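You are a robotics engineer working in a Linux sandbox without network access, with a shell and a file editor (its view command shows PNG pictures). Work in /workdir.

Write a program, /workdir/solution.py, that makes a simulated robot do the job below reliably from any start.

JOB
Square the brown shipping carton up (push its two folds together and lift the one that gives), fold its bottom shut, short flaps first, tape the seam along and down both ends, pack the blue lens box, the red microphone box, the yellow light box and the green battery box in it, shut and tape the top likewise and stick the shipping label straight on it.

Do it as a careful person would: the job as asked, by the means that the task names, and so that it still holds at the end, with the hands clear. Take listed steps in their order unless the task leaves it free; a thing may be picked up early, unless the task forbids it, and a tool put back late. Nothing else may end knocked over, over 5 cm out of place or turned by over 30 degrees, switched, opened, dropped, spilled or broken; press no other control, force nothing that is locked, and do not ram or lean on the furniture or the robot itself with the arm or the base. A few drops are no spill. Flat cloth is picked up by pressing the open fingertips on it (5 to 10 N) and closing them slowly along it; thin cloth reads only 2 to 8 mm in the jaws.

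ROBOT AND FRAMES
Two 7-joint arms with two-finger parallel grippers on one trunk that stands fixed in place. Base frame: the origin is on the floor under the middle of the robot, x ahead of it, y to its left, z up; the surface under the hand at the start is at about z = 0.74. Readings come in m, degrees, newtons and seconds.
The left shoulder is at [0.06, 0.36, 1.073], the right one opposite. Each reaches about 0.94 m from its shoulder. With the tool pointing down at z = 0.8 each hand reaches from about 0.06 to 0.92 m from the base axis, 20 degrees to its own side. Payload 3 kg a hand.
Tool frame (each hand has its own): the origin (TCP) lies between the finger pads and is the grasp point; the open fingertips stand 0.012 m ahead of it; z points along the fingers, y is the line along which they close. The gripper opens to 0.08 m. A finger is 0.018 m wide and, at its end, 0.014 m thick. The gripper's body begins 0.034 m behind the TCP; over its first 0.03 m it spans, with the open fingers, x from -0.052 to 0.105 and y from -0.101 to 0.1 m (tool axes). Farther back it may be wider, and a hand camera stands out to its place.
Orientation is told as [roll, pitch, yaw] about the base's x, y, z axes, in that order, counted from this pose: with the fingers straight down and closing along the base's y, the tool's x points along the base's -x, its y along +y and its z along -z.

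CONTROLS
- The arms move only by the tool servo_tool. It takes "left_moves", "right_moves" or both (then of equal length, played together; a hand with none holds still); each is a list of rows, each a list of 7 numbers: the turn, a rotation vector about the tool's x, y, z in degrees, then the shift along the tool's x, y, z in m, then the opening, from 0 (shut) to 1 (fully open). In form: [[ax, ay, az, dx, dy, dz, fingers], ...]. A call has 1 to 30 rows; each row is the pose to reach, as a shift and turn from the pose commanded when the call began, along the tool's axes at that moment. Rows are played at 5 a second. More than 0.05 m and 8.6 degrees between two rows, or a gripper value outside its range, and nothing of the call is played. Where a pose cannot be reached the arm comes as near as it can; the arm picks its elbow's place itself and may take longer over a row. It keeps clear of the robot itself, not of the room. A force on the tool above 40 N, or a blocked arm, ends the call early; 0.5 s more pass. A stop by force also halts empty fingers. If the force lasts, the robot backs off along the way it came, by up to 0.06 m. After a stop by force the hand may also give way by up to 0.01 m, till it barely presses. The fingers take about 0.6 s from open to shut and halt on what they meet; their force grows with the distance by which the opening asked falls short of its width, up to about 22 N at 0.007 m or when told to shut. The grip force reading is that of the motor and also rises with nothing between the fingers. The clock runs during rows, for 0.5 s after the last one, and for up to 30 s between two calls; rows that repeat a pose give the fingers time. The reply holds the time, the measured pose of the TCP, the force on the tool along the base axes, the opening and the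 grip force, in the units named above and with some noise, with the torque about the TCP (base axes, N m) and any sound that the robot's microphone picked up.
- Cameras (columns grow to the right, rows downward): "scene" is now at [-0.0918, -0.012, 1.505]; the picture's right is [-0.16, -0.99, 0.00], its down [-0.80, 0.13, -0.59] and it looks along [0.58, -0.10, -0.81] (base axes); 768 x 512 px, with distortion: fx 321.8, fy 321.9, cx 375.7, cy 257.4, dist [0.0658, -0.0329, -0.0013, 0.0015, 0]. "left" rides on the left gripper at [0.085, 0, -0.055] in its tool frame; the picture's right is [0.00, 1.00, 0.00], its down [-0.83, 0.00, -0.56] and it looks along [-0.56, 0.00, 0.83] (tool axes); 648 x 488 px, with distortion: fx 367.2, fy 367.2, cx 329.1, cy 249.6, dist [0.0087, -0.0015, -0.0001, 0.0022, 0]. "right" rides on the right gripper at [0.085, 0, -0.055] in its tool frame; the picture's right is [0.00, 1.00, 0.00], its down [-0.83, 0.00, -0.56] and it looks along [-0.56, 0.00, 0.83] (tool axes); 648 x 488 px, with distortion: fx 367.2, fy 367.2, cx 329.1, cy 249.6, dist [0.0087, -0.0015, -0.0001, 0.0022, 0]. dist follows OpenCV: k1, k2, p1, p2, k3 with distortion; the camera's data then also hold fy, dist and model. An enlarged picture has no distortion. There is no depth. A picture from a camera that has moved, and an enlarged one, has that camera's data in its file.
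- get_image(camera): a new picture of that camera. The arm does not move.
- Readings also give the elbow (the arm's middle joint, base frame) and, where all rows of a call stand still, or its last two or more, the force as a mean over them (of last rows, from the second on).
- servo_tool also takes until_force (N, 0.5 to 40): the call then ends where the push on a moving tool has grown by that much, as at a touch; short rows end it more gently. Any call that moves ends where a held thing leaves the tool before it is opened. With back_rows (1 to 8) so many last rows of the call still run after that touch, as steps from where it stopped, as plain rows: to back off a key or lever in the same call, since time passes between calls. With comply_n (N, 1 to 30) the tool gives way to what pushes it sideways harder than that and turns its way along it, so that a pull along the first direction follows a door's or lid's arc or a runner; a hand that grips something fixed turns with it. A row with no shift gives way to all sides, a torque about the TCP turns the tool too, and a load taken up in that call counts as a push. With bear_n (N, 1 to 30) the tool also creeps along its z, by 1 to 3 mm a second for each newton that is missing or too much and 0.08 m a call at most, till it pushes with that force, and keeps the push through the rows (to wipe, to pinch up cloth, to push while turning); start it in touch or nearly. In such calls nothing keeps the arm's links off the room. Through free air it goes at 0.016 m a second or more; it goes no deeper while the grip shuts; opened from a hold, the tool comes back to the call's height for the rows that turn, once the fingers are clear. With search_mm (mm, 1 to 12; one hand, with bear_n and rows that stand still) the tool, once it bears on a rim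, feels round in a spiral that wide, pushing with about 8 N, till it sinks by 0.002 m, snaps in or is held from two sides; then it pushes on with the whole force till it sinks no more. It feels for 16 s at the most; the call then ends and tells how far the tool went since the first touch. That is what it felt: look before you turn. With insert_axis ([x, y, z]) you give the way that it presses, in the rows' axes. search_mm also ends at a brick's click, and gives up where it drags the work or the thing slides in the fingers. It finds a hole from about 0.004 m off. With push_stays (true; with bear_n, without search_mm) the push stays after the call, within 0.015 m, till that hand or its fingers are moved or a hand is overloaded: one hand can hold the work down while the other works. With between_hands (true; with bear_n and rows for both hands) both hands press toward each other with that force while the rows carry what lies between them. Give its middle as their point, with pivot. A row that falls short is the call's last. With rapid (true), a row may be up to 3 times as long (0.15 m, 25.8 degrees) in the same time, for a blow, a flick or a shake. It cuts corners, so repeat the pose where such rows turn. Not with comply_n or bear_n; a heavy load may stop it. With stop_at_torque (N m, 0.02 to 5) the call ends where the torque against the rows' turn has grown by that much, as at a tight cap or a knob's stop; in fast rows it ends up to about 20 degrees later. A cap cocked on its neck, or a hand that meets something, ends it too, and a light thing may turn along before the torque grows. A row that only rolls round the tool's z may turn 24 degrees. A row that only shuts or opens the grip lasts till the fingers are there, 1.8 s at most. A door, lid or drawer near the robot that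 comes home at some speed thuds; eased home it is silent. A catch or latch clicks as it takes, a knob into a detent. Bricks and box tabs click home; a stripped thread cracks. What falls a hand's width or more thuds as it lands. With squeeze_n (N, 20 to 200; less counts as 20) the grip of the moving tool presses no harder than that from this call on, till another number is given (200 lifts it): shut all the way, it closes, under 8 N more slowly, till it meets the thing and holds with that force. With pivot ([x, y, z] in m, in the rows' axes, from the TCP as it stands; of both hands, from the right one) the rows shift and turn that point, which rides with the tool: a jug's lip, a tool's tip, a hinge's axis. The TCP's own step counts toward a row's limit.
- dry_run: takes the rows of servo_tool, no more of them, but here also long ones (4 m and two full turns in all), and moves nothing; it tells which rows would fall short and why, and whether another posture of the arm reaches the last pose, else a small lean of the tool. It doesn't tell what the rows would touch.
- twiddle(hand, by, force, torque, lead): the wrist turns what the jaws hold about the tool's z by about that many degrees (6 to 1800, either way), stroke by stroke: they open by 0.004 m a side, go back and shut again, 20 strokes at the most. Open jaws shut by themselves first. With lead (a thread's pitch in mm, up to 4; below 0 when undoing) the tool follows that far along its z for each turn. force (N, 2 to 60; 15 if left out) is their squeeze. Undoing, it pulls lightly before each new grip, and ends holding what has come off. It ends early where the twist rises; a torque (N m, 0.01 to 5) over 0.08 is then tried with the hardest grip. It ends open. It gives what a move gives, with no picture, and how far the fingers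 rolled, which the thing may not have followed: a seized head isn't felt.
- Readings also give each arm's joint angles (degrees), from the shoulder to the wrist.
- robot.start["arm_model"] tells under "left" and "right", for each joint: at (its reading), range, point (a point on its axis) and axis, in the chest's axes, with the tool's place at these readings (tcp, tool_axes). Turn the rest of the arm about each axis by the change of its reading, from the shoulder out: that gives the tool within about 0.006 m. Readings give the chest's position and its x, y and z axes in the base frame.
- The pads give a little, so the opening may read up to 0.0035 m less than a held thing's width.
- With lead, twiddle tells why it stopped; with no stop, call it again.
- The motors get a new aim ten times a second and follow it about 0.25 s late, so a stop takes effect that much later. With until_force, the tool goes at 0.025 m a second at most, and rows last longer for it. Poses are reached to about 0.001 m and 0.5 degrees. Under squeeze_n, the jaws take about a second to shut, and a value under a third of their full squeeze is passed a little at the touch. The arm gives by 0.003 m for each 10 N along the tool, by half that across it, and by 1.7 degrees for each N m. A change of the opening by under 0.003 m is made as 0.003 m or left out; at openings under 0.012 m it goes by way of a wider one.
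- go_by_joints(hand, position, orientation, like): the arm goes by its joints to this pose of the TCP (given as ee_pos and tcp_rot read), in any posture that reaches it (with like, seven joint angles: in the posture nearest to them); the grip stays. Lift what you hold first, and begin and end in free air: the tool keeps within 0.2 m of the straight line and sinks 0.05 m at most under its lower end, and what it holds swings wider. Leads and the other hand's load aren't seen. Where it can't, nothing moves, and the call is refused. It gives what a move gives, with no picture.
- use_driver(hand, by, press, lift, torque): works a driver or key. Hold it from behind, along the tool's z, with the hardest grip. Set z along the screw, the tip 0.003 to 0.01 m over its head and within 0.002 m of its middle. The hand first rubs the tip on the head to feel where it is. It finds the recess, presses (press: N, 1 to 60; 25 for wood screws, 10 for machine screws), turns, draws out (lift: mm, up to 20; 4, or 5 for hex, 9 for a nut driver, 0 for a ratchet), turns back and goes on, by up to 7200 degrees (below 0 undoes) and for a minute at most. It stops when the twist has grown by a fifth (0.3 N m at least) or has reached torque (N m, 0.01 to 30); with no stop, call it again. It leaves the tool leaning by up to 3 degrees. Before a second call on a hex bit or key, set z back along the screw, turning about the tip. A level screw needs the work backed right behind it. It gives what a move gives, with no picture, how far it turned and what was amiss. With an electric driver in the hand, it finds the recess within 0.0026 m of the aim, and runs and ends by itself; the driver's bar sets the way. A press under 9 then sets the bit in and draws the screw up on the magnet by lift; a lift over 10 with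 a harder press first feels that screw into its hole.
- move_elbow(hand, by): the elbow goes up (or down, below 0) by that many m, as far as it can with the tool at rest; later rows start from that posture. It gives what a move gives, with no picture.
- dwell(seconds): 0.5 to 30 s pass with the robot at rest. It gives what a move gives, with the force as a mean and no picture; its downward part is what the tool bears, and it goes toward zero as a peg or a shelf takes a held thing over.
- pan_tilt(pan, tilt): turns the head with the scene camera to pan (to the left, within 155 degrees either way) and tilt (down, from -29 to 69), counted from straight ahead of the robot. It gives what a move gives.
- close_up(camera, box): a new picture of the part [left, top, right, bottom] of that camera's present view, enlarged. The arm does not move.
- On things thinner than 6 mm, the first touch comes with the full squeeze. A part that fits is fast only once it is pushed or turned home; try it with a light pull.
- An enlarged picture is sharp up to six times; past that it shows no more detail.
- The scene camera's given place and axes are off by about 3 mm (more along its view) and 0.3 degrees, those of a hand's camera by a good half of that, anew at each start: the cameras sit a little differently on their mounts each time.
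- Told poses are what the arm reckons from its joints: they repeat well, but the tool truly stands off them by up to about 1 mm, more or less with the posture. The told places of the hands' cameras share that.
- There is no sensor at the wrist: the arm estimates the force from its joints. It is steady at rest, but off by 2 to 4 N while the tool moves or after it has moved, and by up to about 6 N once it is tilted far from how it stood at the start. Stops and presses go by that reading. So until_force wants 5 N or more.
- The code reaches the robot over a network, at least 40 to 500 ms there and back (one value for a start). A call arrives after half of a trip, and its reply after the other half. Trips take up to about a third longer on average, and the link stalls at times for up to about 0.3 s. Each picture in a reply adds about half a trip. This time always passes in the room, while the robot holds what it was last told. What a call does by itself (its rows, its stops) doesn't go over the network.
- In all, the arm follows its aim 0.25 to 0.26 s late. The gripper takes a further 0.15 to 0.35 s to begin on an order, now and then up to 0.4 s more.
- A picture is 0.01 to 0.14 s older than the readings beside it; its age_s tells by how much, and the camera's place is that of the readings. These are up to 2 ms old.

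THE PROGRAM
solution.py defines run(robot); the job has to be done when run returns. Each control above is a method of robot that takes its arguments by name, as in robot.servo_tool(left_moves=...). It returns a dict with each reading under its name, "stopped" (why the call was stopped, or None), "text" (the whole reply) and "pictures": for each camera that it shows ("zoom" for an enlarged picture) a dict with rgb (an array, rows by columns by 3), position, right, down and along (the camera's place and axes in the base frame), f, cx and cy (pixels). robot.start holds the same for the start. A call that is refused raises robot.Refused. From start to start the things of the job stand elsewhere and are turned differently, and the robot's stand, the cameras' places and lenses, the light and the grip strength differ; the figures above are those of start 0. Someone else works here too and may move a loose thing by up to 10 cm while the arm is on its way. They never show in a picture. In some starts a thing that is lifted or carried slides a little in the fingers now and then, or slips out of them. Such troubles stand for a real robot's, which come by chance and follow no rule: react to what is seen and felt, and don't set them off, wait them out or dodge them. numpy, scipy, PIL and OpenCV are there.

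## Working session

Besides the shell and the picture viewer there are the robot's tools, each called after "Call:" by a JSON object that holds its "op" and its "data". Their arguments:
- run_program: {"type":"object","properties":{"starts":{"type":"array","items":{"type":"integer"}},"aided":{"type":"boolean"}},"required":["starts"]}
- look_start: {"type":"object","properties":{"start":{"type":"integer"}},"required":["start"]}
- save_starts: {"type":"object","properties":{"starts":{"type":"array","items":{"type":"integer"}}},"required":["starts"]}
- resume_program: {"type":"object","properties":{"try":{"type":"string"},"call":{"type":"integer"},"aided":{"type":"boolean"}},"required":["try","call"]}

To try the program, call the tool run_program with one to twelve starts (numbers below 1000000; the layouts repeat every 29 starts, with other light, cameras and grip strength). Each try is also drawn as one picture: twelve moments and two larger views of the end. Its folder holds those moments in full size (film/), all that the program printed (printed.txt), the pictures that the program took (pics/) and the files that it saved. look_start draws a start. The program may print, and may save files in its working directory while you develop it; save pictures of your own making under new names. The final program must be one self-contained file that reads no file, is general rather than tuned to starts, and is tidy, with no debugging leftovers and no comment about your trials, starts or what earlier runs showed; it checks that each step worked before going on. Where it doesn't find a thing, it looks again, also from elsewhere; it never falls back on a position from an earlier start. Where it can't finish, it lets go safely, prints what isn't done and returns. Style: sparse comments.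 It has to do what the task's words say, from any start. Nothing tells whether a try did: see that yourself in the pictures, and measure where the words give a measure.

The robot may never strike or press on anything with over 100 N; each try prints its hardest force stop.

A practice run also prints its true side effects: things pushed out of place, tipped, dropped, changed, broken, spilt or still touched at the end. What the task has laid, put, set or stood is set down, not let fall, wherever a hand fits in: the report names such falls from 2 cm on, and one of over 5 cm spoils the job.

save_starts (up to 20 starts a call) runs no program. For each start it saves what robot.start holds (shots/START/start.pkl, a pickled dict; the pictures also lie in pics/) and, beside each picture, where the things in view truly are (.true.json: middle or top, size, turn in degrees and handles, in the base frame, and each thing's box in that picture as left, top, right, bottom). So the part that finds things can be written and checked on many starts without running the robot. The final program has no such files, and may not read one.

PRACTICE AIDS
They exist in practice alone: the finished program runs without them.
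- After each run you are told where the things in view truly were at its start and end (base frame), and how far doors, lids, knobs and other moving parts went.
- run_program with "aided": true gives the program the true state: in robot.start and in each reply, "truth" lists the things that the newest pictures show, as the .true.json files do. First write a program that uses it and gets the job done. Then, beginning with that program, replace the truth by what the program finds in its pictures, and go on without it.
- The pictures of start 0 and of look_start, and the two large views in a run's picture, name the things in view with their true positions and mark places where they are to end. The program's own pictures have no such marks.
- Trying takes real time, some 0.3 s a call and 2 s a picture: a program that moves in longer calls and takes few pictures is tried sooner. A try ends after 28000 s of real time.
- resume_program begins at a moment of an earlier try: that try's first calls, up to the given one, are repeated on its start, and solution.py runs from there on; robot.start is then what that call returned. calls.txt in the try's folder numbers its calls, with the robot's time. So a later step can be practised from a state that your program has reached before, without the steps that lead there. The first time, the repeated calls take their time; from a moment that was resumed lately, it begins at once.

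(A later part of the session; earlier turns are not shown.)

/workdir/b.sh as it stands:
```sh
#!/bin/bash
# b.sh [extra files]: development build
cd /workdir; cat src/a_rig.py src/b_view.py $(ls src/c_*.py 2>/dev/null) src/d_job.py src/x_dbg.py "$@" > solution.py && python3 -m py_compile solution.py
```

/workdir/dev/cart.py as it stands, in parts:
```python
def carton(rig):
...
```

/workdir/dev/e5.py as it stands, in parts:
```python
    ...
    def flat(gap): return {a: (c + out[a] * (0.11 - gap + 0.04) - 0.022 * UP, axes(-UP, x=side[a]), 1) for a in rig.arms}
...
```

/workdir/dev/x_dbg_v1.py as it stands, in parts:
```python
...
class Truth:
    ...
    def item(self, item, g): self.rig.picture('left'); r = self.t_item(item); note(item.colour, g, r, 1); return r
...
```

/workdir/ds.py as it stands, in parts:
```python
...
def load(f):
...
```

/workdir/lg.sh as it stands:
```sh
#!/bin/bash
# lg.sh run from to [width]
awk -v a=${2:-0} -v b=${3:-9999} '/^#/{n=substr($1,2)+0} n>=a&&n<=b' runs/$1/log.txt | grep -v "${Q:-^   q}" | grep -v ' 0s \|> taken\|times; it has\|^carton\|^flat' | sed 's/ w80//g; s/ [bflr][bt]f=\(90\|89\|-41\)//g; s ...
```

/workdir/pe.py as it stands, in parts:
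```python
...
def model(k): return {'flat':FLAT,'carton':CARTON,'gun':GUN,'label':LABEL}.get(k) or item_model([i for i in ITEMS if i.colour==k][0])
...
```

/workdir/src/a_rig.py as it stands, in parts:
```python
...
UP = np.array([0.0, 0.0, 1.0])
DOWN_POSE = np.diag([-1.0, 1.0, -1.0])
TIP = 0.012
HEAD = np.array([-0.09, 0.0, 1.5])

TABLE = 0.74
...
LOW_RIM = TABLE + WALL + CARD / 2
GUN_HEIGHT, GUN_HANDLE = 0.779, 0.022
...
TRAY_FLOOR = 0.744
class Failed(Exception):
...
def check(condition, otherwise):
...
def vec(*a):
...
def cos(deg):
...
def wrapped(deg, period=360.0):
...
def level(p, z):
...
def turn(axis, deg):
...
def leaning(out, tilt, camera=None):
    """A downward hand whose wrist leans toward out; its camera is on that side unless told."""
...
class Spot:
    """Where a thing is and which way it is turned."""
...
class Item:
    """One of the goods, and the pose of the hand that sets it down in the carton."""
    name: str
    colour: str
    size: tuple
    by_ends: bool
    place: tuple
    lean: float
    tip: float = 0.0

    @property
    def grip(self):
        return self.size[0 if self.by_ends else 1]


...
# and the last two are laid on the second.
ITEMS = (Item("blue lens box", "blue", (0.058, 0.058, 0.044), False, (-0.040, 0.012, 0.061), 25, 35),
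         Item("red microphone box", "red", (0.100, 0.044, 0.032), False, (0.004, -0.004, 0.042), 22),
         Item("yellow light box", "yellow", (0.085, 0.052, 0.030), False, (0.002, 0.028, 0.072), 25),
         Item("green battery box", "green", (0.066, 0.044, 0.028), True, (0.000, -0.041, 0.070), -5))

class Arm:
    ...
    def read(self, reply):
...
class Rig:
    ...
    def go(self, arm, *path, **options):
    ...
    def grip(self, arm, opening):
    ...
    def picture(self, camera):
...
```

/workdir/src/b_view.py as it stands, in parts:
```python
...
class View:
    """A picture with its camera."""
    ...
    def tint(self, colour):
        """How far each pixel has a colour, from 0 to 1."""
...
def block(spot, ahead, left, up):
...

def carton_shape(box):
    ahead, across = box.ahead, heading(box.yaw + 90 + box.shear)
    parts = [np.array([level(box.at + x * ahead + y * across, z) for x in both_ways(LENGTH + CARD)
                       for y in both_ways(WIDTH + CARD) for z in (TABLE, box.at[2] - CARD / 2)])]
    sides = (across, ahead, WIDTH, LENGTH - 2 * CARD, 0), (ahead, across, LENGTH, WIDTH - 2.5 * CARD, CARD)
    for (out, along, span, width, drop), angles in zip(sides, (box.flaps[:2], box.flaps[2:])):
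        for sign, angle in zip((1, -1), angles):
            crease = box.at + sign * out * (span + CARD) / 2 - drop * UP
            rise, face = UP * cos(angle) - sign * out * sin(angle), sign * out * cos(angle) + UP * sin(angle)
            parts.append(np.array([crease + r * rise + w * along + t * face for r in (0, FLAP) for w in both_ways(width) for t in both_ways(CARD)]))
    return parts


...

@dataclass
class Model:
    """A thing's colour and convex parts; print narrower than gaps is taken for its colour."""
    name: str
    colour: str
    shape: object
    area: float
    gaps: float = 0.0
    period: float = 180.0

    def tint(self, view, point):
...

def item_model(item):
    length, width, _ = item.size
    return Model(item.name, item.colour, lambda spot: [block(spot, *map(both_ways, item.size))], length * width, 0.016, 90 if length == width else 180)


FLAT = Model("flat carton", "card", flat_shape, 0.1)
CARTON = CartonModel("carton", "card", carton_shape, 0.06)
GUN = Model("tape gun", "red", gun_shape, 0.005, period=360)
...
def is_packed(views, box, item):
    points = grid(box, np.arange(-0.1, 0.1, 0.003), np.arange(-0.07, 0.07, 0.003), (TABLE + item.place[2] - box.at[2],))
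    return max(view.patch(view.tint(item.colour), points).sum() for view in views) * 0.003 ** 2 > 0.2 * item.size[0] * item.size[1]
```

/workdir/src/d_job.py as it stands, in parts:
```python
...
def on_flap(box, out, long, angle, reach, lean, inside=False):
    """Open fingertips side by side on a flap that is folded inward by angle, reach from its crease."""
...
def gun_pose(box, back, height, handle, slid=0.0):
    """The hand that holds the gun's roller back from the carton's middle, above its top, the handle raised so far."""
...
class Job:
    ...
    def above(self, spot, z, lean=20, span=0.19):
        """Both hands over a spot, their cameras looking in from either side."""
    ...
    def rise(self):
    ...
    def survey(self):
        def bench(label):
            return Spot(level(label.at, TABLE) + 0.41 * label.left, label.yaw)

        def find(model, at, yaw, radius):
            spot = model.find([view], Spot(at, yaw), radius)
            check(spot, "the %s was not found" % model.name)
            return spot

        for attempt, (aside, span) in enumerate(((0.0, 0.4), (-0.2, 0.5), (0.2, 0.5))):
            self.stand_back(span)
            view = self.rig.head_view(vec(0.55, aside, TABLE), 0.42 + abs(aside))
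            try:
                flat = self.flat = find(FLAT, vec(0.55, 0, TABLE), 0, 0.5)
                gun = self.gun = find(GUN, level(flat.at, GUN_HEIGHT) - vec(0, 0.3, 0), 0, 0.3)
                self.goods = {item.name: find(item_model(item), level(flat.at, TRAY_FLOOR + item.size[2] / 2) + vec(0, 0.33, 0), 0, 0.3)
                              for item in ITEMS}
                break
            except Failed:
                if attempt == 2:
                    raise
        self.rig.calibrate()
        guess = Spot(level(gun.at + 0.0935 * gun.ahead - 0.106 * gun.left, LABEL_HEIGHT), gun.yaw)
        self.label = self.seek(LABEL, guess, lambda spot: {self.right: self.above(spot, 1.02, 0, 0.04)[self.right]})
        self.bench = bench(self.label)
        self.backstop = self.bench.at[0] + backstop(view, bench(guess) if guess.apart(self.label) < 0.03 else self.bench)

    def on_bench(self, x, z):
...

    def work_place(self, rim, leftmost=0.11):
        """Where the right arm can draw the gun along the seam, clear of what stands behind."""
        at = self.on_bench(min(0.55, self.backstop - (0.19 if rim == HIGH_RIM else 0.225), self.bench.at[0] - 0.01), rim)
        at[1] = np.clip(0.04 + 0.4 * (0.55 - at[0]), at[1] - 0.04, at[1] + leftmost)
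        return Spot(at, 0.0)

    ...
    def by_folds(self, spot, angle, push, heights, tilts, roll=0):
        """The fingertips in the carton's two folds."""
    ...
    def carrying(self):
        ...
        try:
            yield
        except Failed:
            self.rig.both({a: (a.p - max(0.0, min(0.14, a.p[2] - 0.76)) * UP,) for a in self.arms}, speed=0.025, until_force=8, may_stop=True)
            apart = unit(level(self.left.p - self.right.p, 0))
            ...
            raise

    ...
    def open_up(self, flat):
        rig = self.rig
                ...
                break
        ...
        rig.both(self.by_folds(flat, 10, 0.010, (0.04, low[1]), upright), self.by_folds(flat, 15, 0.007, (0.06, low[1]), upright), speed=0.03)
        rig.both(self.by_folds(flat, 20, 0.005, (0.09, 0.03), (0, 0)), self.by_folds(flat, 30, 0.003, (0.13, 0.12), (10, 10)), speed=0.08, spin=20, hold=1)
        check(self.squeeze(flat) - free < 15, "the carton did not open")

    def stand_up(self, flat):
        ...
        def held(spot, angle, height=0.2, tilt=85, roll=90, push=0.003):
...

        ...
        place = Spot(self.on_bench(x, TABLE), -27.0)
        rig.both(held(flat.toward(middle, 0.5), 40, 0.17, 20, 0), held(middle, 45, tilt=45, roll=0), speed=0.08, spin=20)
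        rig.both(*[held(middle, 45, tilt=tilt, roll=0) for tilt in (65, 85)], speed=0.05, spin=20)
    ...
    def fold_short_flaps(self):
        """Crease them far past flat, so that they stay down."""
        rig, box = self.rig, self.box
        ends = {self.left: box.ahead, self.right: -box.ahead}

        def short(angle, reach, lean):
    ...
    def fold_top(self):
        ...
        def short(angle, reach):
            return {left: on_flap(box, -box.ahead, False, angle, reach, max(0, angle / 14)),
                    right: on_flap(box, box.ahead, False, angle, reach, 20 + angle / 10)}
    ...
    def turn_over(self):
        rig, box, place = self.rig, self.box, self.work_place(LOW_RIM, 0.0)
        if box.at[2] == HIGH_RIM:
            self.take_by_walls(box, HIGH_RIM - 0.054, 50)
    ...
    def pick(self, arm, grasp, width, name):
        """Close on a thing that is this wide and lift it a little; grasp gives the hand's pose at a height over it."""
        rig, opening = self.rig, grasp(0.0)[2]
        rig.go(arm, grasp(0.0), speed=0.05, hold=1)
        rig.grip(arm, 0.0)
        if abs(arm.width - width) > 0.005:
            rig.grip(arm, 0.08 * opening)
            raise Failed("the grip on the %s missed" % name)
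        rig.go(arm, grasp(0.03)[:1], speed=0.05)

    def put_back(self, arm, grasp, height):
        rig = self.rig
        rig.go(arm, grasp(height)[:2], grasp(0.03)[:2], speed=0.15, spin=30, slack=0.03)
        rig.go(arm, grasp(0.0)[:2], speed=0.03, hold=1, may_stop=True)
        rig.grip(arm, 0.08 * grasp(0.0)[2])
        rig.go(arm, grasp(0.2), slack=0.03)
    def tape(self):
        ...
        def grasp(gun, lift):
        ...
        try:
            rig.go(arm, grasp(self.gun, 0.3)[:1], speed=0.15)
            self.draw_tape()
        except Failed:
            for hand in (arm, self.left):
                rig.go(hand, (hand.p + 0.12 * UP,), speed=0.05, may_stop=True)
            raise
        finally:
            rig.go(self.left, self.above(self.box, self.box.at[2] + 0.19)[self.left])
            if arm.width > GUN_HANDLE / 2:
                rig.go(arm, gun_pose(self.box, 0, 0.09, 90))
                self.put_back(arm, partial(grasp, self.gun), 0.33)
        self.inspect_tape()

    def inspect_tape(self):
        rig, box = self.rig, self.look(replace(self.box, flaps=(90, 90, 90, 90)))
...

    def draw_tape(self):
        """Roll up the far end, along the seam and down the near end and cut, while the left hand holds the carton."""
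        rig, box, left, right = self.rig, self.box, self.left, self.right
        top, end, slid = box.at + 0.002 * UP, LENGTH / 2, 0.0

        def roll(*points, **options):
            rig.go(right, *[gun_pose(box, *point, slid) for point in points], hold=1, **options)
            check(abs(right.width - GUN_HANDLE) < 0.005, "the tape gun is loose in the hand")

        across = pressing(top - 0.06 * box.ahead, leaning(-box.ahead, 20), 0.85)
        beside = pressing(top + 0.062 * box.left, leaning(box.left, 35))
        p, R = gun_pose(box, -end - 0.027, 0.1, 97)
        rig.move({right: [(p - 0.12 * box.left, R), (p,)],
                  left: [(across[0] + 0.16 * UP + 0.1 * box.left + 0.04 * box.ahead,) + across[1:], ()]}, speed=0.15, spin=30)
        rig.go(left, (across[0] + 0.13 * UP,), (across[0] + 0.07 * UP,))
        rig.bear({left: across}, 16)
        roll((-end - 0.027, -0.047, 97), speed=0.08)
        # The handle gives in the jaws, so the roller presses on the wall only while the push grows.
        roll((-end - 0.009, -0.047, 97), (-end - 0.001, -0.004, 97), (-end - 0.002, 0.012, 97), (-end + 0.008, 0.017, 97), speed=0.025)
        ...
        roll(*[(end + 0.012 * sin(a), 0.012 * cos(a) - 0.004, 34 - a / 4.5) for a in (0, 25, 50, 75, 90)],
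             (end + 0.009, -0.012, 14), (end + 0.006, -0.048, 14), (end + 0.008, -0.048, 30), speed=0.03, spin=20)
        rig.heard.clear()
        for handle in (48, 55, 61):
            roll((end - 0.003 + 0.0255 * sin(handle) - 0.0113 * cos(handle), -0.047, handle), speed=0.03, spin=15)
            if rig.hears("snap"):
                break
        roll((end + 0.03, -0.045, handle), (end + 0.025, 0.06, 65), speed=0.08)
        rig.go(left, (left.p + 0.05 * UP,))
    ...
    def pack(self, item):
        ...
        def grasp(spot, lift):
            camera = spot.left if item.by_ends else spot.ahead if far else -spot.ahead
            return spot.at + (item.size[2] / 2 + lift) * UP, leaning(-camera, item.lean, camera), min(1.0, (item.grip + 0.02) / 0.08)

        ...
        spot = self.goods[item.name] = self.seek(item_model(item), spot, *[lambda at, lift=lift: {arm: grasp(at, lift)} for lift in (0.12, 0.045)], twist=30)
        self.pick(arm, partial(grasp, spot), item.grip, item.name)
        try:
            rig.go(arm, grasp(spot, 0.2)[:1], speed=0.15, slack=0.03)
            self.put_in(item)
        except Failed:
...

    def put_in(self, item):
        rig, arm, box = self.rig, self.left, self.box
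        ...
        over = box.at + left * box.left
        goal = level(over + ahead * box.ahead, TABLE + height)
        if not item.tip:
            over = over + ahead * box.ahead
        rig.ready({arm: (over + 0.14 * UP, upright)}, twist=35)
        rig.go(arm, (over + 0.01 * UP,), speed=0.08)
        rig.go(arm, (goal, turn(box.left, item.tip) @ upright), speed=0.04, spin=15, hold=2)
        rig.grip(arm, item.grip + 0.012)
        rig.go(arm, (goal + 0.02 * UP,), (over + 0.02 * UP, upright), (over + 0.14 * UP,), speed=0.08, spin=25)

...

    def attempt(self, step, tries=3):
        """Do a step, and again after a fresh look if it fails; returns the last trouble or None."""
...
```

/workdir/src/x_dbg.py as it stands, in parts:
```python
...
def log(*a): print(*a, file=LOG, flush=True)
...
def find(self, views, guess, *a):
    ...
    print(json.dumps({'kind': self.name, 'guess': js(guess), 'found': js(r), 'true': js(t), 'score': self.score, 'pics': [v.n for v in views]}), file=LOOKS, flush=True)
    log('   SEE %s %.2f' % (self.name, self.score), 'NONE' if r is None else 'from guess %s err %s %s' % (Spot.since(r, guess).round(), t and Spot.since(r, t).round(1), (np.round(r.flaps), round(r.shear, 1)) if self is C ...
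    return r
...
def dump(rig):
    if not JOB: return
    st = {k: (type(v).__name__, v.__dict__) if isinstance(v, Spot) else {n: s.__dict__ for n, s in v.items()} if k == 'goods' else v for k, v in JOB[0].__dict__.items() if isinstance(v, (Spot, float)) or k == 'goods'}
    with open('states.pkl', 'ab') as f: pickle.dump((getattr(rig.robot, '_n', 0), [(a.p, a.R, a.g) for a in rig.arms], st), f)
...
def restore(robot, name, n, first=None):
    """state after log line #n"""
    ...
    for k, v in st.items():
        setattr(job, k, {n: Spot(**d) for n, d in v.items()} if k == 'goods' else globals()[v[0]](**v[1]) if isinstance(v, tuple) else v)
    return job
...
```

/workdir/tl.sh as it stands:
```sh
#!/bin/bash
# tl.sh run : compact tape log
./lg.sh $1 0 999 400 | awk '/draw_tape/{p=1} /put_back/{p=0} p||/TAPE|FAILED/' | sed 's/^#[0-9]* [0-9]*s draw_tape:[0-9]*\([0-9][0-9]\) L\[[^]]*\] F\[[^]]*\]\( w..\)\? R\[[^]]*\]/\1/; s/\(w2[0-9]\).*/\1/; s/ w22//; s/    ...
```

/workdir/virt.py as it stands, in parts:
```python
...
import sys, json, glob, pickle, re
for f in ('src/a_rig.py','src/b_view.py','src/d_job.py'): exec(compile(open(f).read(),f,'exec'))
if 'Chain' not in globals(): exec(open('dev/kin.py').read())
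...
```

View /workdir/v/a.png

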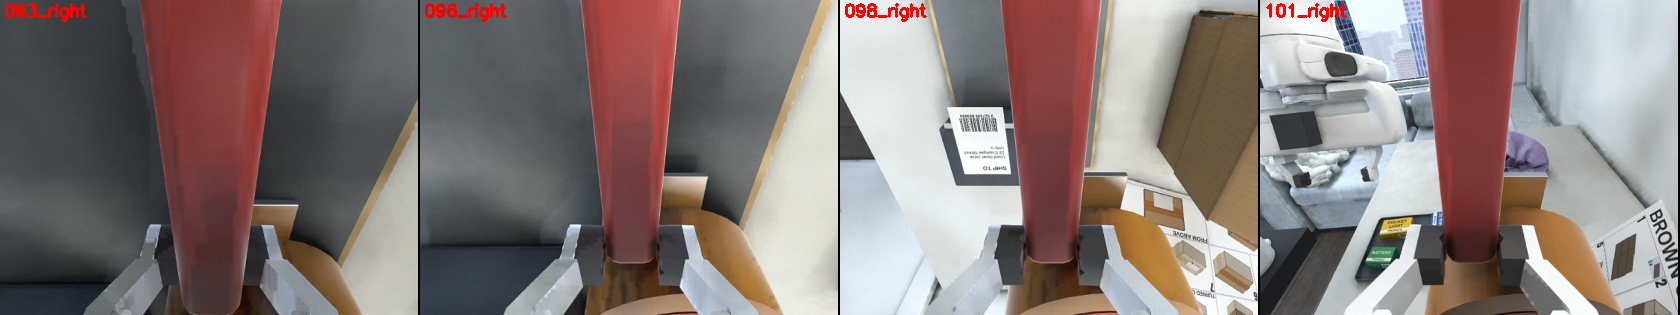

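```bash
cd /workdir && cp -r src src_056 && python3 - <<'E'
import re
def sub(f, a, b):
    s = open(f).read(); assert s.count(a) == 1, (f, a, s.count(a)); open(f, 'w').write(s.replace(a, b))
J = 'src/d_job.py'; A = 'src/a_rig.py'; B = 'src/b_view.py'
sub(J, "self.by_folds(flat, 30, 0.003, (0.13, 0.12), (10, 10)), speed=0.08, spin=20, hold=1)", "self.by_folds(flat, 32, 0.003, (0.13, 0.12), (10, 10)), speed=0.025, spin=8, hold=1)")
sub(J, "held(middle, 45, tilt=45, roll=0), speed=0.08, spin=20)", "held(middle, 45, tilt=45, roll=0), speed=0.05, spin=12)")
sub(J, '''    def work_place(self, rim, leftmost=0.11):''', '''    def work_place(self, rim):''')
sub(J, "at[1] + leftmost)", "at[1] + 0.11)")
sub(J, "        rig, box, place = self.rig, self.box, self.work_place(LOW_RIM, 0.0)\n",
       "        rig, box = self.rig, self.box\n        place = Spot(self.on_bench(min(0.54, self.work_place(LOW_RIM).at[0]), LOW_RIM), 0.0)\n")
sub(J, "return {left: on_flap(box, -box.ahead, False, angle, reach, max(0, angle / 14)),", "return {left: on_flap(box, -box.ahead, False, angle * 1.035, reach, max(0, angle / 14)),")
sub(J, '''        rig.go(arm, grasp(0.0), speed=0.05, hold=1)
        rig.grip(arm, 0.0)
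''', '''        rig.go(arm, grasp(0.0), speed=0.025, hold=1, until_force=TOUCH)
        rig.grip(arm, 0.0)
''')
sub(J, '''            raise Failed("the grip on the %s missed" % name)
        rig.go(arm, grasp(0.03)[:1], speed=0.05)
''', '''            raise Failed("the grip on the %s missed" % name)
''')
sub(J, '''Close on a thing that is this wide and lift it a little; grasp''', '''Close on a thing that is this wide; grasp''')
sub(J, '''        rig.go(arm, grasp(height)[:2], grasp(0.03)[:2], speed=0.15, spin=30, slack=0.03)
        rig.go(arm, grasp(0.0)[:2], speed=0.03, hold=1, may_stop=True)
''', '''        rig.go(arm, grasp(height)[:2], grasp(0.04)[:2], speed=0.15, spin=30, slack=0.03)
        rig.go(arm, grasp(0.0)[:2], speed=0.02, hold=1, until_force=TOUCH, may_stop=True)
''')
sub(J, '''        try:
            rig.go(arm, grasp(self.gun, 0.3)[:1], speed=0.15)
            self.draw_tape()
        except Failed:
            for hand in (arm, self.left):
                rig.go(hand, (hand.p + 0.12 * UP,), speed=0.05, may_stop=True)
            raise
        finally:
            rig.go(self.left, self.above(self.box, self.box.at[2] + 0.19)[self.left])
            if arm.width > GUN_HANDLE / 2:
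                rig.go(arm, gun_pose(self.box, 0, 0.09, 90))
                self.put_back(arm, partial(grasp, self.gun), 0.33)
        self.inspect_tape()
''', '''        self.handle = handle_mask(rig.picture(arm.name))
        height = 0.05
        try:
            rig.go(arm, grasp(self.gun, height)[:1], speed=0.05)
            self.check_gun()
            height = 0.33
            rig.go(arm, grasp(self.gun, 0.3)[:1], speed=0.15)
            self.draw_tape()
        finally:
            if arm.width > GUN_HANDLE / 2:
                self.put_back(arm, partial(grasp, self.gun), height)
        self.inspect_tape()

    def check_gun(self):
        changed = handle_mask(self.rig.picture(self.right.name)) ^ self.handle
        check(changed.sum() < 0.1 * self.handle.sum(), "the tape gun has slid in the fingers")
''')
sub(J, '''    def draw_tape(self):
        """Roll up''', '''    def draw_tape(self):
        rig, box, left, right = self.rig, self.box, self.left, self.right
        try:
            self.stroke()
        except Failed:
            for arm in (right, left):
                rig.go(arm, (arm.p + 0.12 * UP,), speed=0.05, may_stop=True)
            raise
        finally:
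            rig.go(left, self.above(box, box.at[2] + 0.19)[left])
            rig.go(right, gun_pose(box, 0, 0.09, 90))

    def stroke(self):
        """Roll up''')
sub(J, '''        roll((-end - 0.027, -0.047, 97), speed=0.08)
''', '''        self.check_gun()
        roll((-end - 0.027, -0.047, 97), speed=0.08)
''')
sub(J, '''            rig.go(arm, grasp(spot, 0.2)[:1], speed=0.15, slack=0.03)
            self.put_in(item)''', '''            rig.go(arm, grasp(spot, 0.03)[:1], speed=0.05)
            rig.go(arm, grasp(spot, 0.2)[:1], speed=0.15, slack=0.03)
            self.put_in(item)''')
sub(J, '''        rig.go(arm, (over + 0.01 * UP,), speed=0.08)
        rig.go(arm, (goal, turn(box.left, item.tip) @ upright), speed=0.04, spin=15, hold=2)
        rig.grip(arm, item.grip + 0.012)
        rig.go(arm, (goal + 0.02 * UP,),''', '''        rig.go(arm, (over + 0.02 * UP,), speed=0.08)
        rig.go(arm, (goal, turn(box.left, item.tip) @ upright), speed=0.025, spin=15, hold=2, until_force=TOUCH, may_stop=True)
        check(arm.width > item.grip / 2 and arm.p[2] < goal[2] + 0.025, "the %s does not go in" % item.name)
        rig.grip(arm, item.grip + 0.012)
        rig.go(arm, (arm.p + 0.02 * UP,),''')
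sub(J, "def attempt(self, step, tries=3):", "def attempt(self, step, tries=4):")
sub(J, "speed=0.025, until_force=8, may_stop=True)", "speed=0.025, until_force=TOUCH, may_stop=True)")
sub(A, "TIP = 0.012\n", "TIP = 0.012\nTOUCH = 10\n")
open(B, 'a').write('''

def handle_mask(view):
    """Where the hand's camera sees the tape gun's handle between the fingers."""
    middle = round(view.centre[0])
    return view.tint("red")[:, middle - 120:middle + 120] > 0.5
''')
E
python3 - <<'E'
exec(open('/workdir/src/a_rig.py').read()); exec(open('/workdir/src/b_view.py').read())
import json, glob
ms = []
for f in sorted(glob.glob('/workdir/runs/059_start99/pics/*right.png'))[-4:]:
    d = json.load(open(f[:-3] + 'json')); d['rgb'] = cv2.imread(f)[..., ::-1].copy(); ms.append(handle_mask(View(d)))
print([m.sum() for m in ms], [round((m ^ ms[0]).sum() / ms[0].sum(), 3) for m in ms], [round((m ^ ms[1]).sum() / ms[1].sum(), 3) for m in ms])
E
grep -n 'draw_tape\|put_back' tl.sh; ./lg.sh 056_start99 284 286 120
```

```text
[np.int64(69948), np.int64(46134), np.int64(45996), np.int64(46185)] [np.float64(0.0), np.float64(0.344), np.float64(0.348), np.float64(0.348)] [np.float64(0.522), np.float64(0.0), np.float64(0.014), np.float64(0.018)]
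3:./lg.sh $1 0 999 400 | awk '/draw_tape/{p=1} /put_back/{p=0} p||/TAPE|FAILED/' | sed 's/^#[0-9]* [0-9]*s draw_tape:[0-9]*\([0-9][0-9]\) L\[[^]]*\] F\[[^]]*\]\( w..\)\? R\[[^]]*\]/\1/; s/\(w2[0-9]\).*/\1/; s/ w22//; s/   > heard: /</' | grep -v "^#" | awk '{k=$2; if(k!=o||$1~/^</||$1~/TAPE/)printf "%s ", $0; o=k} END{print ""}' | sed 's/   */ /g'
#284 517s pick:947 L[.536,.238,1.033] F[-1,0,0] g0 R[.506,-.242,.808] F[0,-1,-4] w22 g28  btf=43 ftf=43 gun[.54,-.225,.8
#285 520s tape:970 L[.536,.238,1.033] F[0,0,1] R[.506,-.242,1.078] F[0,-1,-3] w22  btf=43 ftf=43 gun[.541,-.225,1.078] y
#286 525s draw_tape:1005 L[.507,.147,1.016] F[0,1,0] w68 R[.717,.038,1.116] F[2,-3,0] w22  btf=43 ftf=43 gun[.73,.037,1.
```

```bash
cd /workdir && python3 - <<'E'
def sub(f, a, b):
    s = open(f).read(); assert s.count(a) == 1, (f, a, s.count(a)); open(f, 'w').write(s.replace(a, b))
J = 'src/d_job.py'; A = 'src/a_rig.py'; B = 'src/b_view.py'
sub(A, '''@dataclass
class Item:
    """One of the goods, and the pose of the hand that sets it down in the carton."""''', '''@dataclass
class Lying(Spot):
    """A small box: the middle of its underside, and its length, width and height as it lies."""
    size: tuple = ()


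@dataclass
class Item:
    """One of the goods, where its underside is let go in the carton, and how the hand leans and tips there."""''')
sub(A, '''    tip: float = 0.0

    @property
    def grip(self):
        return self.size[0 if self.by_ends else 1]
''', '''    tip: float = 0.0

    def grip(self, spot):
        return spot.size[0 if self.by_ends else 1]
''')
sub(A, "(-0.040, 0.012, 0.061)", "(-0.040, 0.012, 0.017)")
sub(A, "(0.004, -0.004, 0.042)", "(0.004, -0.004, 0.010)")
sub(A, "(0.002, 0.028, 0.072)", "(0.002, 0.028, 0.042)")
sub(A, "(0.000, -0.041, 0.070)", "(0.000, -0.041, 0.042)")
sub(B, '''def item_model(item):
    length, width, _ = item.size
    return Model(item.name, item.colour, lambda spot: [block(spot, *map(both_ways, item.size))], length * width, 0.016, 90 if length == width else 180)
''', '''class ItemModel(Model):
    def fit(self, views, guess):
        """As it lay before, or else rolled onto its side."""
        length, width, height = guess.size
        same = super().fit(views, guess)
        rolled = super().fit(views, replace(guess, size=(length, height, width))) if same[1] < 0.85 else same
        return rolled if rolled[1] > max(0.75, same[1] + 0.15) else same

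    def find(self, views, guess, radius=0.2):
        spot = super().find(views, guess, radius)
        return replace(spot, yaw=wrapped(spot.yaw, 90)) if spot and spot.size[0] == spot.size[1] else spot


def item_model(item):
    return ItemModel(item.name, item.colour, item_shape, item.size[0] * item.size[1], 0.016)
''')
sub(B, '''def carton_shape(box):''', '''def item_shape(spot):
    return [block(spot, *map(both_ways, spot.size[:2]), (0, spot.size[2]))]


def carton_shape(box):''')
sub(B, "(TABLE + item.place[2] - box.at[2],))", "(TABLE + item.place[2] + item.size[2] - box.at[2],))")
sub(J, '''        def find(model, at, yaw, radius):
            spot = model.find([view], Spot(at, yaw), radius)
''', '''        def find(model, guess, radius):
            spot = model.find([view], guess, radius)
''')
sub(J, "find(FLAT, vec(0.55, 0, TABLE), 0, 0.5)", "find(FLAT, Spot(vec(0.55, 0, TABLE), 0), 0.5)")
sub(J, "find(GUN, level(flat.at, GUN_HEIGHT) - vec(0, 0.3, 0), 0, 0.3)", "find(GUN, Spot(level(flat.at, GUN_HEIGHT) - vec(0, 0.3, 0), 0), 0.3)")
sub(J, '''                self.goods = {item.name: find(item_model(item), level(flat.at, TRAY_FLOOR + item.size[2] / 2) + vec(0, 0.33, 0), 0, 0.3)
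                              for item in ITEMS}
''', '''                tray = level(flat.at, TRAY_FLOOR) + vec(0, 0.33, 0)
                self.goods = {item.name: find(item_model(item), Lying(tray, 0, item.size), 0.3) for item in ITEMS}
''')
sub(J, "return spot.at + (item.size[2] / 2 + lift) * UP, leaning(-camera, item.lean, camera), min(1.0, (item.grip + 0.02) / 0.08)",
       "return spot.at + (spot.size[2] + lift) * UP, leaning(-camera, item.lean, camera), min(1.0, (item.grip(spot) + 0.016) / 0.08)")
sub(J, "partial(grasp, spot), item.grip, item.name)", "partial(grasp, spot), item.grip(spot), item.name)")
sub(J, '''            self.put_in(item)
        except Failed:
            if arm.g == 0 and arm.width > item.grip / 2:
                self.rise()
                self.put_back''', '''            self.put_in(item, spot)
        except Failed:
            self.rise()
            if arm.g == 0 and arm.width > item.grip(spot) / 2:
                self.put_back''')
sub(J, "def put_in(self, item):", "def put_in(self, item, spot):")
sub(J, "TABLE + height)\n", "TABLE + height + spot.size[2])\n")
sub(J, "arm.width > item.grip / 2 and arm.p[2]", "arm.width > item.grip(spot) / 2 and arm.p[2]")
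sub(J, "rig.grip(arm, item.grip + 0.012)", "rig.grip(arm, item.grip(spot) + 0.012)")
X = 'src/x_dbg.py'
sub(X, "{n: s.__dict__ for n, s in v.items()} if k == 'goods'", "{n: s.__dict__ for n, s in v.items()} if k == 'goods'")
sub(X, "{n: Spot(**d) for n, d in v.items()} if k == 'goods'", "{n: Lying(**{'size': [i.size for i in ITEMS if i.name == n][0], **d}) for n, d in v.items()} if k == 'goods'")
sub(X, "(np.round(r.flaps), round(r.shear, 1)) if self is CARTON else '')", "(np.round(r.flaps), round(float(r.shear), 1)) if self is CARTON else 'ON SIDE' if isinstance(r, Lying) and r.size[1] < r.size[2] else '')")
open(X, 'a').write('''
_hm = handle_mask; HM = []
def handle_mask(v):
    m = _hm(v); ref = getattr(JOB[-1], 'handle', m); log('   GUN %.3f' % ((m ^ ref).sum() / ref.sum())); return m
''')
E
sed -i 's/\/draw_tape\/{p=1}/\/stroke\/{p=1}/; s/s draw_tape:/s stroke:/' tl.sh
cat > dev/h3.py <<'E'
def _run(robot):
    job = restore(robot, '056_start99', 285); rig = job.rig
    job.handle = _hm(rig.picture('right'))
    job.draw_tape()
    job.put_back(job.right, lambda lift: (job.gun.at + lift * UP, leaning(-job.gun.ahead, 0), 0.6), 0.33)
    job.inspect_tape()
    robot.pan_tilt(pan=150, tilt=-25); robot.get_image(camera='scene')
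E
./b.sh dev/h3.py; python3 - <<'E'
s = open('/workdir/solution.py').read()
a = '''(end + 0.009, -0.012, 14), (end + 0.006, -0.048, 14), (end + 0.008, -0.048, 30), speed=0.03, spin=20)
'''
assert a in s
s = s.replace(a, '''(end + 0.009, -0.012, 14), speed=0.03, spin=20)
        for z in (-0.024, -0.032, -0.038, -0.043, -0.048): roll((end + 0.009 + (z + 0.012) / 12, z, 14), speed=0.03)
        roll((end + 0.007, -0.048, 22), speed=0.03, spin=20)
        roll((end + 0.008, -0.048, 30), speed=0.03, spin=20)
''')
open('/workdir/solution.py', 'w').write(s)
E
```

```text
(no output)
```

Call:
{"op": "resume_program", "data": {"try": "056_start99", "call": 284, "aided": true}}

```text
start 99: the program ran to its end; ended at 628 s after 50 calls; force stops 0; side effects: none; picture: runs/060_start99/film.png
truly, at the start (base frame, m): brown shipping carton middle [0.502, 0.12, 0.742], turned -91.0 degrees; blue lens box middle [0.609, 0.436, 0.766], turned -86.0 degrees; brown shipping carton inside top [0.458, 0.121, 0.823], turned -91.0 degrees; red microphone box middle [0.582, 0.348, 0.76], turned -2.0 degrees; yellow light box middle [0.476, 0.439, 0.759], turned 3.0 degrees; green battery box middle [0.458, 0.349, 0.758], turned -5.0 degrees; shipping label middle [0.594, -0.348, 0.825], turned -90.0 degrees; brown shipping carton back wall middle [0.499, -0.04, 0.751], turned to 178.0 degrees (shut 90.0, open 0.0); brown shipping carton back top flap middle [0.591, -0.042, 0.751], turned to 0.0 degrees (shut 90.0, open 0.0); brown shipping carton back bottom flap middle [0.408, -0.038, 0.751], turned to 0.0 degrees (shut 90.0, open 0.0); brown shipping carton front top flap middle [0.594, 0.118, 0.742], turned to 0.0 degrees (shut 90.0, open 0.0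); red tape gun middle [0.535, -0.223, 0.779], turned 0.0 degrees; brown shipping carton left wall middle [0.503, 0.15, 0.748], turned to 2.0 degrees (shut 90.0, open 0.0); brown shipping carton left top flap middle [0.59, 0.148, 0.748], turned to 0.0 degrees (shut 90.0, open 0.0); brown shipping carton front bottom flap middle [0.411, 0.122, 0.742], turned to 0.0 degrees (shut 90.0, open 0.0); shallow goods tray middle [0.531, 0.395, 0.747], turned -90.0 degrees
truly, at the end (base frame, m): brown shipping carton middle [0.532, 0.128, 0.792], turned -2.0 degrees; brown shipping carton front top flap middle [0.53, 0.087, 0.843], turned to 90.2 degrees (shut 90.0, open 0.0); brown shipping carton back top flap middle [0.53, 0.005, 0.843], turned to 90.1 degrees (shut 90.0, open 0.0); brown shipping carton back wall middle [0.529, -0.036, 0.792], turned to 91.3 degrees (shut 90.0, open 0.0); red tape gun middle [0.538, -0.225, 0.779], turned -1.0 degrees; brown shipping carton left top flap middle [0.459, 0.05, 0.839], turned to 89.9 degrees (shut 90.0, open 0.0); brown shipping carton right top flap middle [0.601, 0.042, 0.839], turned to 89.9 degrees (shut 90.0, open 0.0); packing tool board middle [0.535, -0.285, 0.745], turned -90.0 degrees; brown shipping carton left wall middle [0.419, 0.051, 0.792], turned to 88.7 degrees (shut 90.0, open 0.0); brown shipping carton right wall middle [0.642, 0.041, 0.792], turned to 88.7 degrees (shut 90.0, open 0.0); brown shipping carton back bottom flap middle [0.53, 0.005, 0.742], turned to 90.0 degrees (shut 90.0, open 0.0); shallow goods tray middle [0.531, 0.395, 0.747], turned -90.0 degrees; carton leaflet middle [0.88, 0.057, 0.873], turned -109.0 degrees
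truly, parts that move: brown shipping carton back wall turns from 90 (shut) to 0 (open) degrees: 178 at the start, 91.3 to 178 on the way, 91.3 at the end; brown shipping carton back top flap turns from 90 (shut) to 0 (open) degrees: 0 at the start, -83.9 to 90.3 on the way, 90.1 at the end; brown shipping carton back bottom flap turns from 90 (shut) to 0 (open) degrees: 0 at the start, 0 to 90.3 on the way, 90 at the end; brown shipping carton front top flap turns from 90 (shut) to 0 (open) degrees: 0 at the start, -83.7 to 90.3 on the way, 90.2 at the end; brown shipping carton left wall turns from 90 (shut) to 0 (open) degrees: 2 at the start, 2 to 88.7 on the way, 88.7 at the end; brown shipping carton left top flap turns from 90 (shut) to 0 (open) degrees: 0 at the start, -0.1 to 109.6 on the way, 89.9 at the end; brown shipping carton front bottom flap turns from 90 (shut) to 0 (open) degrees: 0 at the start, 0 to 90.4 on the way, 90 at the end; brown shipping carton left bottom flap turns from 90 (shut) to 0 (open) degrees: 92.7 at the start, 89.7 to 92.7 on the way, 89.7 at the end
```

```bash
cd /workdir && ./lg.sh 060_start99 0 99 400 | sed 's/L\[[^]]*\] F\[[^]]*\]\( w[0-9]*\)\?//; s/ [bflr][bt]f=[-0-9]*//g; s/ lw=9.//' | grep -v '^#1 ' | cut -c1-110 | sed -n '7,60p'
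```

```text
   GUN .060
#10 541s stroke:1053  R[.716,.037,.97] F[4,-2,1] w22  gun[.73,.037,.938] y174 t90
#11 546s stroke:1055  R[.681,.038,1.034] F[3,0,0] w22  gun[.695,.038,1.0] y177 t90
   > heard: rip, rip
#12 546s stroke:1057  R[.681,.038,1.034] F[3,0,0] w22 
#13 548s stroke:1057  R[.682,.038,1.024] F[2,0,2] w22  gun[.695,.038,.991] y177 t90
#14 549s stroke:1057  R[.681,.039,1.024] F[3,0,8] w22 
   > heard: rip
#15 552s stroke:1059  R[.592,.042,1.03] F[5,-1,10] w22  gun[.611,.041,.999] y1 t90
   > heard: rip, rip
#16 556s stroke:1060  R[.593,.043,1.03] F[3,-2,12] w22  gun[.611,.042,.999] y-2 t90
   > heard: rip
#17 558s stroke:1062  R[.592,.043,1.03] F[2,-2,12] w22 
#18 559s stroke:1062  R[.592,.043,1.03] F[3,-2,11] w22 
#19 560s stroke:1062  R[.592,.043,1.03] F[3,-2,11] w22 
#20 564s stroke:1063  R[.433,.05,1.024] F[4,0,8] w22  gun[.464,.048,1.005] y-3 t90
   > heard: rip, rip
#21 568s stroke:1063  R[.3,.056,.982] F[3,-1,4] w22  gun[.335,.054,.978] y-3 t90
   > heard: rip, rip
#22 572s stroke:1064  R[.245,.058,.907] F[-1,0,2] w22  gun[.28,.057,.916] y-3 t90
   > heard: rip
#23 574s stroke:1066  R[.245,.058,.895] F[-3,0,2] w22  gun[.28,.056,.903] y-3 t90
   > heard: rip
#24 575s stroke:1066  R[.246,.059,.887] F[-4,-1,2] w22  gun[.281,.057,.895] y-3 t90
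#25 576s stroke:1066  R[.246,.058,.881] F[-4,0,3] w22  gun[.281,.056,.889] y-3 t90
   > heard: rip
#26 577s stroke:1066  R[.246,.058,.876] F[-4,-2,2] w22  gun[.281,.057,.885] y-3 t90
#27 578s stroke:1066  R[.247,.058,.871] F[-5,-2,2] w22  gun[.282,.057,.88] y-2 t90
#28 580s stroke:1067  R[.259,.057,.893] F[-3,-2,-2] w22  gun[.295,.056,.896] y-3 t90
   > heard: snap, rip, snap, rip
#29 581s stroke:1068  R[.274,.057,.912] F[0,0,1] w22  gun[.309,.055,.911] y-3 t90
#30 584s stroke:1071  R[.315,.055,.95] F[-1,-2,-1] w22  gun[.349,.053,.937] y-3 t90
   > heard: snap
#31 588s stroke:1074  R[.348,.054,1.077] F[3,0,-2] w22  gun[.377,.053,1.056] y-3 t90
#32 589s stroke:1075  R[.348,.054,1.077] F[4,0,0] w22 
#33 590s draw_tape:1033  R[.348,.054,1.077] F[3,-1,1] w22 
#34 593s draw_tape:1034  R[.558,.045,1.112] F[3,-2,1] w22  gun[.576,.044,1.081] y-82 t90
#35 597s put_back:979  R[.518,-.173,1.11] F[0,0,-2] w22  gun[.553,-.166,1.104] y-16 t24
#36 601s put_back:979  R[.506,-.242,.819] F[-1,2,-4] w22  board[.535,-.285,.745] y-90 t0 gun[.538,-.225,.819] 
#37 604s put_back:980  R[.506,-.242,.779] F[0,1,-2] w22  gun[.538,-.225,.779] y-1 t0
#38 606s put_back:981  R[.506,-.242,.779] F[0,0,2] w48 
#39 607s put_back:982  R[.506,-.242,.979] F[2,-1,-1] w48 
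#40 610s seek:676  R[.518,-.144,1.034] F[0,-1,2] 
#41 612s seek:676  R[.518,-.144,1.033] F[1,-1,2] 
   SEE carton .91 from guess [ 4. -0. -0.] err [ 0.  -.4 -.7] (array([90, 90, 90, 90]), 1.6)
#44 616s inspect_tape:1019  R[.518,-.144,1.033] F[0,-1,2]  leaflet[.88,.057,.873] y-109 t0
#46 619s inspect_tape:1021  R[.518,-.144,1.033] F[0,-1,2] 
   TAPE [1. 1.]
#47 622s inspect_tape:1019  R[.42,.05,.953] F[-1,-2,2] 
#49 625s inspect_tape:1021  R[.518,-.144,1.034] F[1,-1,2] 
   TAPE [1. 1.]
```

```bash
cd /workdir && ./lg.sh 060_start99 0 10 900 | grep -o '^#[0-9]* [0-9]*s\|R\[[^]]*\] F[^ ]* w..\|gun\[[^]]*\] y[-0-9]* t[0-9]*\|GUN.*\|> .*' | tr '\n' ' ' | sed 's/#/\n#/g' | cut -c1-150;  python3 sheet.py v/a.png 2 500 $(ls runs/060_start99/pics/*right.png | tail -4 | head -2)
```

```text
#1 525s R[.506,-.242,1.079] F[0,-2,-5] w22 gun[.537,-.225,1.079] y-1 t0 
#3 531s R[.717,.037,1.117] F[3,0,0] w22 gun[.731,.036,1.085] y174 t90 
#4 533s R[.717,.037,1.117] F[4,-1,0] w22 
#5 534s R[.717,.037,1.117] F[4,-1,1] w22 
#6 536s R[.716,.037,1.117] F[4,-2,1] w22 
#7 537s R[.716,.037,1.117] F[4,-2,1] w22 
#8 538s R[.716,.037,1.117] F[4,-1,1] w22 GUN .060 
#10 541s R[.716,.037,.97] F[4,-2,1] w22 gun[.73,.037,.938] y174 t90 
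```

View /workdir/v/a.png

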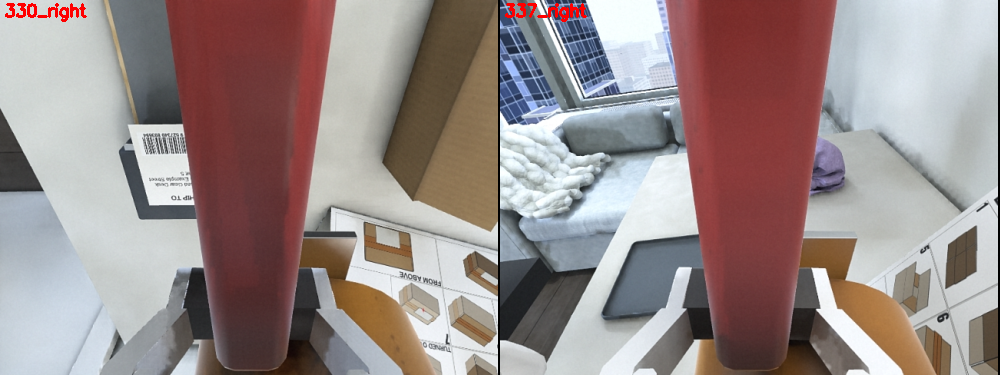

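```bash
cd /workdir && python3 - <<'E'
def sub(f, a, b):
    s = open(f).read(); assert s.count(a) == 1, (f, a, s.count(a)); open(f, 'w').write(s.replace(a, b))
J = 'src/d_job.py'; A = 'src/a_rig.py'; B = 'src/b_view.py'; X = 'src/x_dbg.py'
sub(B, '''def handle_mask(view):
    """Where the hand's camera sees the tape gun's handle between the fingers."""
    middle = round(view.centre[0])
    return view.tint("red")[:, middle - 120:middle + 120] > 0.5
''', '''def handle_widths(view):
    """How wide the held tape gun's handle looks, near the camera and near the fingers."""
    middle = round(view.centre[0])
    return np.median((view.tint("red")[:320, middle - 130:middle + 130] > 0.5).sum(1).reshape(2, -1), 1)
''')
sub(J, "self.handle = handle_mask(rig.picture(arm.name))", "self.handle = handle_widths(rig.picture(arm.name))")
sub(J, '''        changed = handle_mask(self.rig.picture(self.right.name)) ^ self.handle
        check(changed.sum() < 0.1 * self.handle.sum(), "the tape gun has slid in the fingers")''',
'''        change = handle_widths(self.rig.picture(self.right.name)) - self.handle
        check((np.abs(change) < 0.08 * self.handle).all(), "the tape gun has slid in the fingers")''')
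sub(J, "(end + 0.006, -0.048, 14), (end + 0.008, -0.048, 30)", "(end + 0.0065, -0.043, 14), (end + 0.008, -0.043, 30)")
sub(J, "* cos(handle), -0.047, handle)", "* cos(handle), -0.043, handle)")
sub(J, "roll((end + 0.03, -0.045, handle)", "roll((end + 0.03, -0.042, handle)")
sub(X, '''_hm = handle_mask; HM = []
def handle_mask(v):
    m = _hm(v); ref = getattr(JOB[-1], 'handle', m); log('   GUN %.3f' % ((m ^ ref).sum() / ref.sum())); return m
''', '''_hm = handle_widths
def handle_widths(v):
    m = _hm(v); log('   GUN', m); return m
''')
E
python3 - <<'E'
exec(open('/workdir/src/a_rig.py').read()); exec(open('/workdir/src/b_view.py').read())
import json, glob
for f in sorted(glob.glob('/workdir/runs/059_start99/pics/*right.png'))[-4:] + sorted(glob.glob('/workdir/runs/060_start99/pics/*right.png'))[-4:-2]:
    d = json.load(open(f[:-3] + 'json')); d['rgb'] = cv2.imread(f)[..., ::-1].copy(); print(handle_widths(View(d)), end=' ')
E
cat va.sh; cat virt.py | head -60
```

```text
[199. 154.] [137. 106.] [138. 105.] [138. 106.] [200. 152.] [198. 154.] python3 virt.py all > v/t.txt; sed 's/  */ /g' v/t.txt | awk '{k=$3; e=$NF; n[k]++; if(e>.001){m[k]++; l[k]=l[k]" "$1}; if(!(k in w)||e>w[k]){w[k]=e; s[k]=$0}} END{for(k in n) print n[k], m[k]+0, s[k], "|", l[k]}' | sort -k5,5 | cut -c1-210
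"""virt.py LAYOUT [run] : kinematic dry run of the job"""
import sys, json, glob, pickle, re
for f in ('src/a_rig.py','src/b_view.py','src/d_job.py'): exec(compile(open(f).read(),f,'exec'))
if 'Chain' not in globals(): exec(open('dev/kin.py').read())
np.set_printoptions(precision=3, suppress=True, linewidth=200)
def segd(a,b,c,d,n=9):
    t=np.linspace(0,1,n)[:,None]; return np.linalg.norm((a+(b-a)*t)[:,None]-(c+(d-c)*t)[None],axis=2).min()
def caps(C,q,side):
    at,R,p,s=C.forward(q); W=p[5]; ax=s[5]*side*-1
    fore=-s[4]*np.sign((W-p[3])@-s[4])
    e5=W-0.384*fore
    return dict(elbow=(p[2],p[3],.06),fore=(e5,W-.2*fore,.055),fore2=(W-.2*fore+.03*ax,W+.08*ax,.045),wrist=(W+.07*ax,W,.05),j7=(at-.26*R[:,2],at-.11*R[:,2],.048),
                hand=(at-.067*R[:,2]-.075*R[:,1],at-.067*R[:,2]+.075*R[:,1],.03),cam=(at-.065*R[:,2],at-.065*R[:,2]+.09*R[:,0],.02))
def gap(ch,q):
    A,B=caps(ch['left'],q['left'],1),caps(ch['right'],q['right'],-1)
    return min((segd(a[0],a[1],b[0],b[1])-a[2]-b[2],i+'-'+j) for i,a in A.items() for j,b in B.items())
class Virt:
    Refused=KeyError
    def __init__(s,i):
        d=s.d=pickle.load(open(f'shots/{i}/start.pkl','rb')); s.start=d
        s.ch={n:Chain(d['arm_model'][n],np.array(d['chest position']),d['chest axes']) for n in ('left','right')}
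        s.q={n:np.array(d[n+'_joint angles'],float) for n in s.ch}; s.cmd={n:s.ch[n].forward(s.q[n])[:2] for n in s.ch}; s.w={n:.08 for n in s.ch}
        s.start=dict(d,**s.reply()); s.rec=[]
    def where(s):
        f=sys._getframe(1)
        while f and not isinstance(f.f_locals.get('self'),Job): f=f.f_back
        g=f.f_back; 
        return '%s:%d'%(f.f_code.co_name,f.f_lineno)
    def force(s,n):
        f=sys._getframe(1); L={}
        while f: L.setdefault(f.f_code.co_name,f.f_locals); f=f.f_back
        if 'bear' in L: return [0,0,L['bear']['force']]
        if 'open_up' in L and 'push' in L['open_up']: return 26*L['open_up']['flat'].left*(1 if n=='left' else -1)
        return [0,0,0]
    def held(s,n):
        f=sys._getframe(1)
        while f and f.f_code.co_name!='pick': f=f.f_back
        return f.f_locals['width'] if f else s.w[n]
    def reply(s):
        r={'text':'heard: rip, snap','stopped':None,'pictures':{}}
        for n in s.ch:
            p,R=s.cmd[n]; r[n+'_ee_pos']=p; r[n+'_tcp_rot']=Rotation.from_matrix(R@DOWN_POSE).as_euler('xyz',degrees=True); r[n+'_wrist_force']=s.force(n)
            r[n+'_gripper_width']=s.w[n]; r[n+'_joint angles']=s.q[n]; r[n+'_elbow']=s.ch[n].forward(s.q[n])[2][3]
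        return r
    def track(s,n,p,R):
        C=s.ch[n]; q=s.q[n].copy()
        for i in range(40):
            at,rot,pts,sp=C.forward(q); e=np.concatenate([p-at,WROT*np.radians(rotvec(R@rot.T))])
            if np.linalg.norm(e)<2e-4: break
            J=np.vstack([np.cross(sp,at-pts).T,WROT*sp.T]); dq=J.T@np.linalg.solve(J@J.T+DAMP*np.eye(6),e)
            stuck=((q>C.high-1.5)&(dq>0))|((q<C.low+1.5)&(dq<0))
            if stuck.any(): J[:,stuck]=0; dq=J.T@np.linalg.solve(J@J.T+DAMP*np.eye(6),e)
            q=np.clip(q+np.degrees(dq)*min(1,.2/np.abs(dq).max()),C.low+1,C.high-1)
        jump=np.abs(q-s.q[n]).max(); s.q[n]=q; return np.linalg.norm(e),jump
    def servo_tool(s,left_moves=None,right_moves=None,**k):
        mv={n:m for n,m in (('left',left_moves),('right',right_moves)) if m}; base=dict(s.cmd); worst={n:(999,0) for n in s.ch}; g=(9,''); err=0; jump=0
        for i in range(len(next(iter(mv.values())))):
            for n,m in mv.items():
                p,R=base[n]; r=np.array(m[i]); new=(p+R@r[3:6],R@Rotation.from_rotvec(np.radians(r[:3])).as_matrix())
                assert np.linalg.norm(new[0]-s.cmd[n][0])<.0501 and np.linalg.norm(rotvec(new[1]@s.cmd[n][1].T))<8.61
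```

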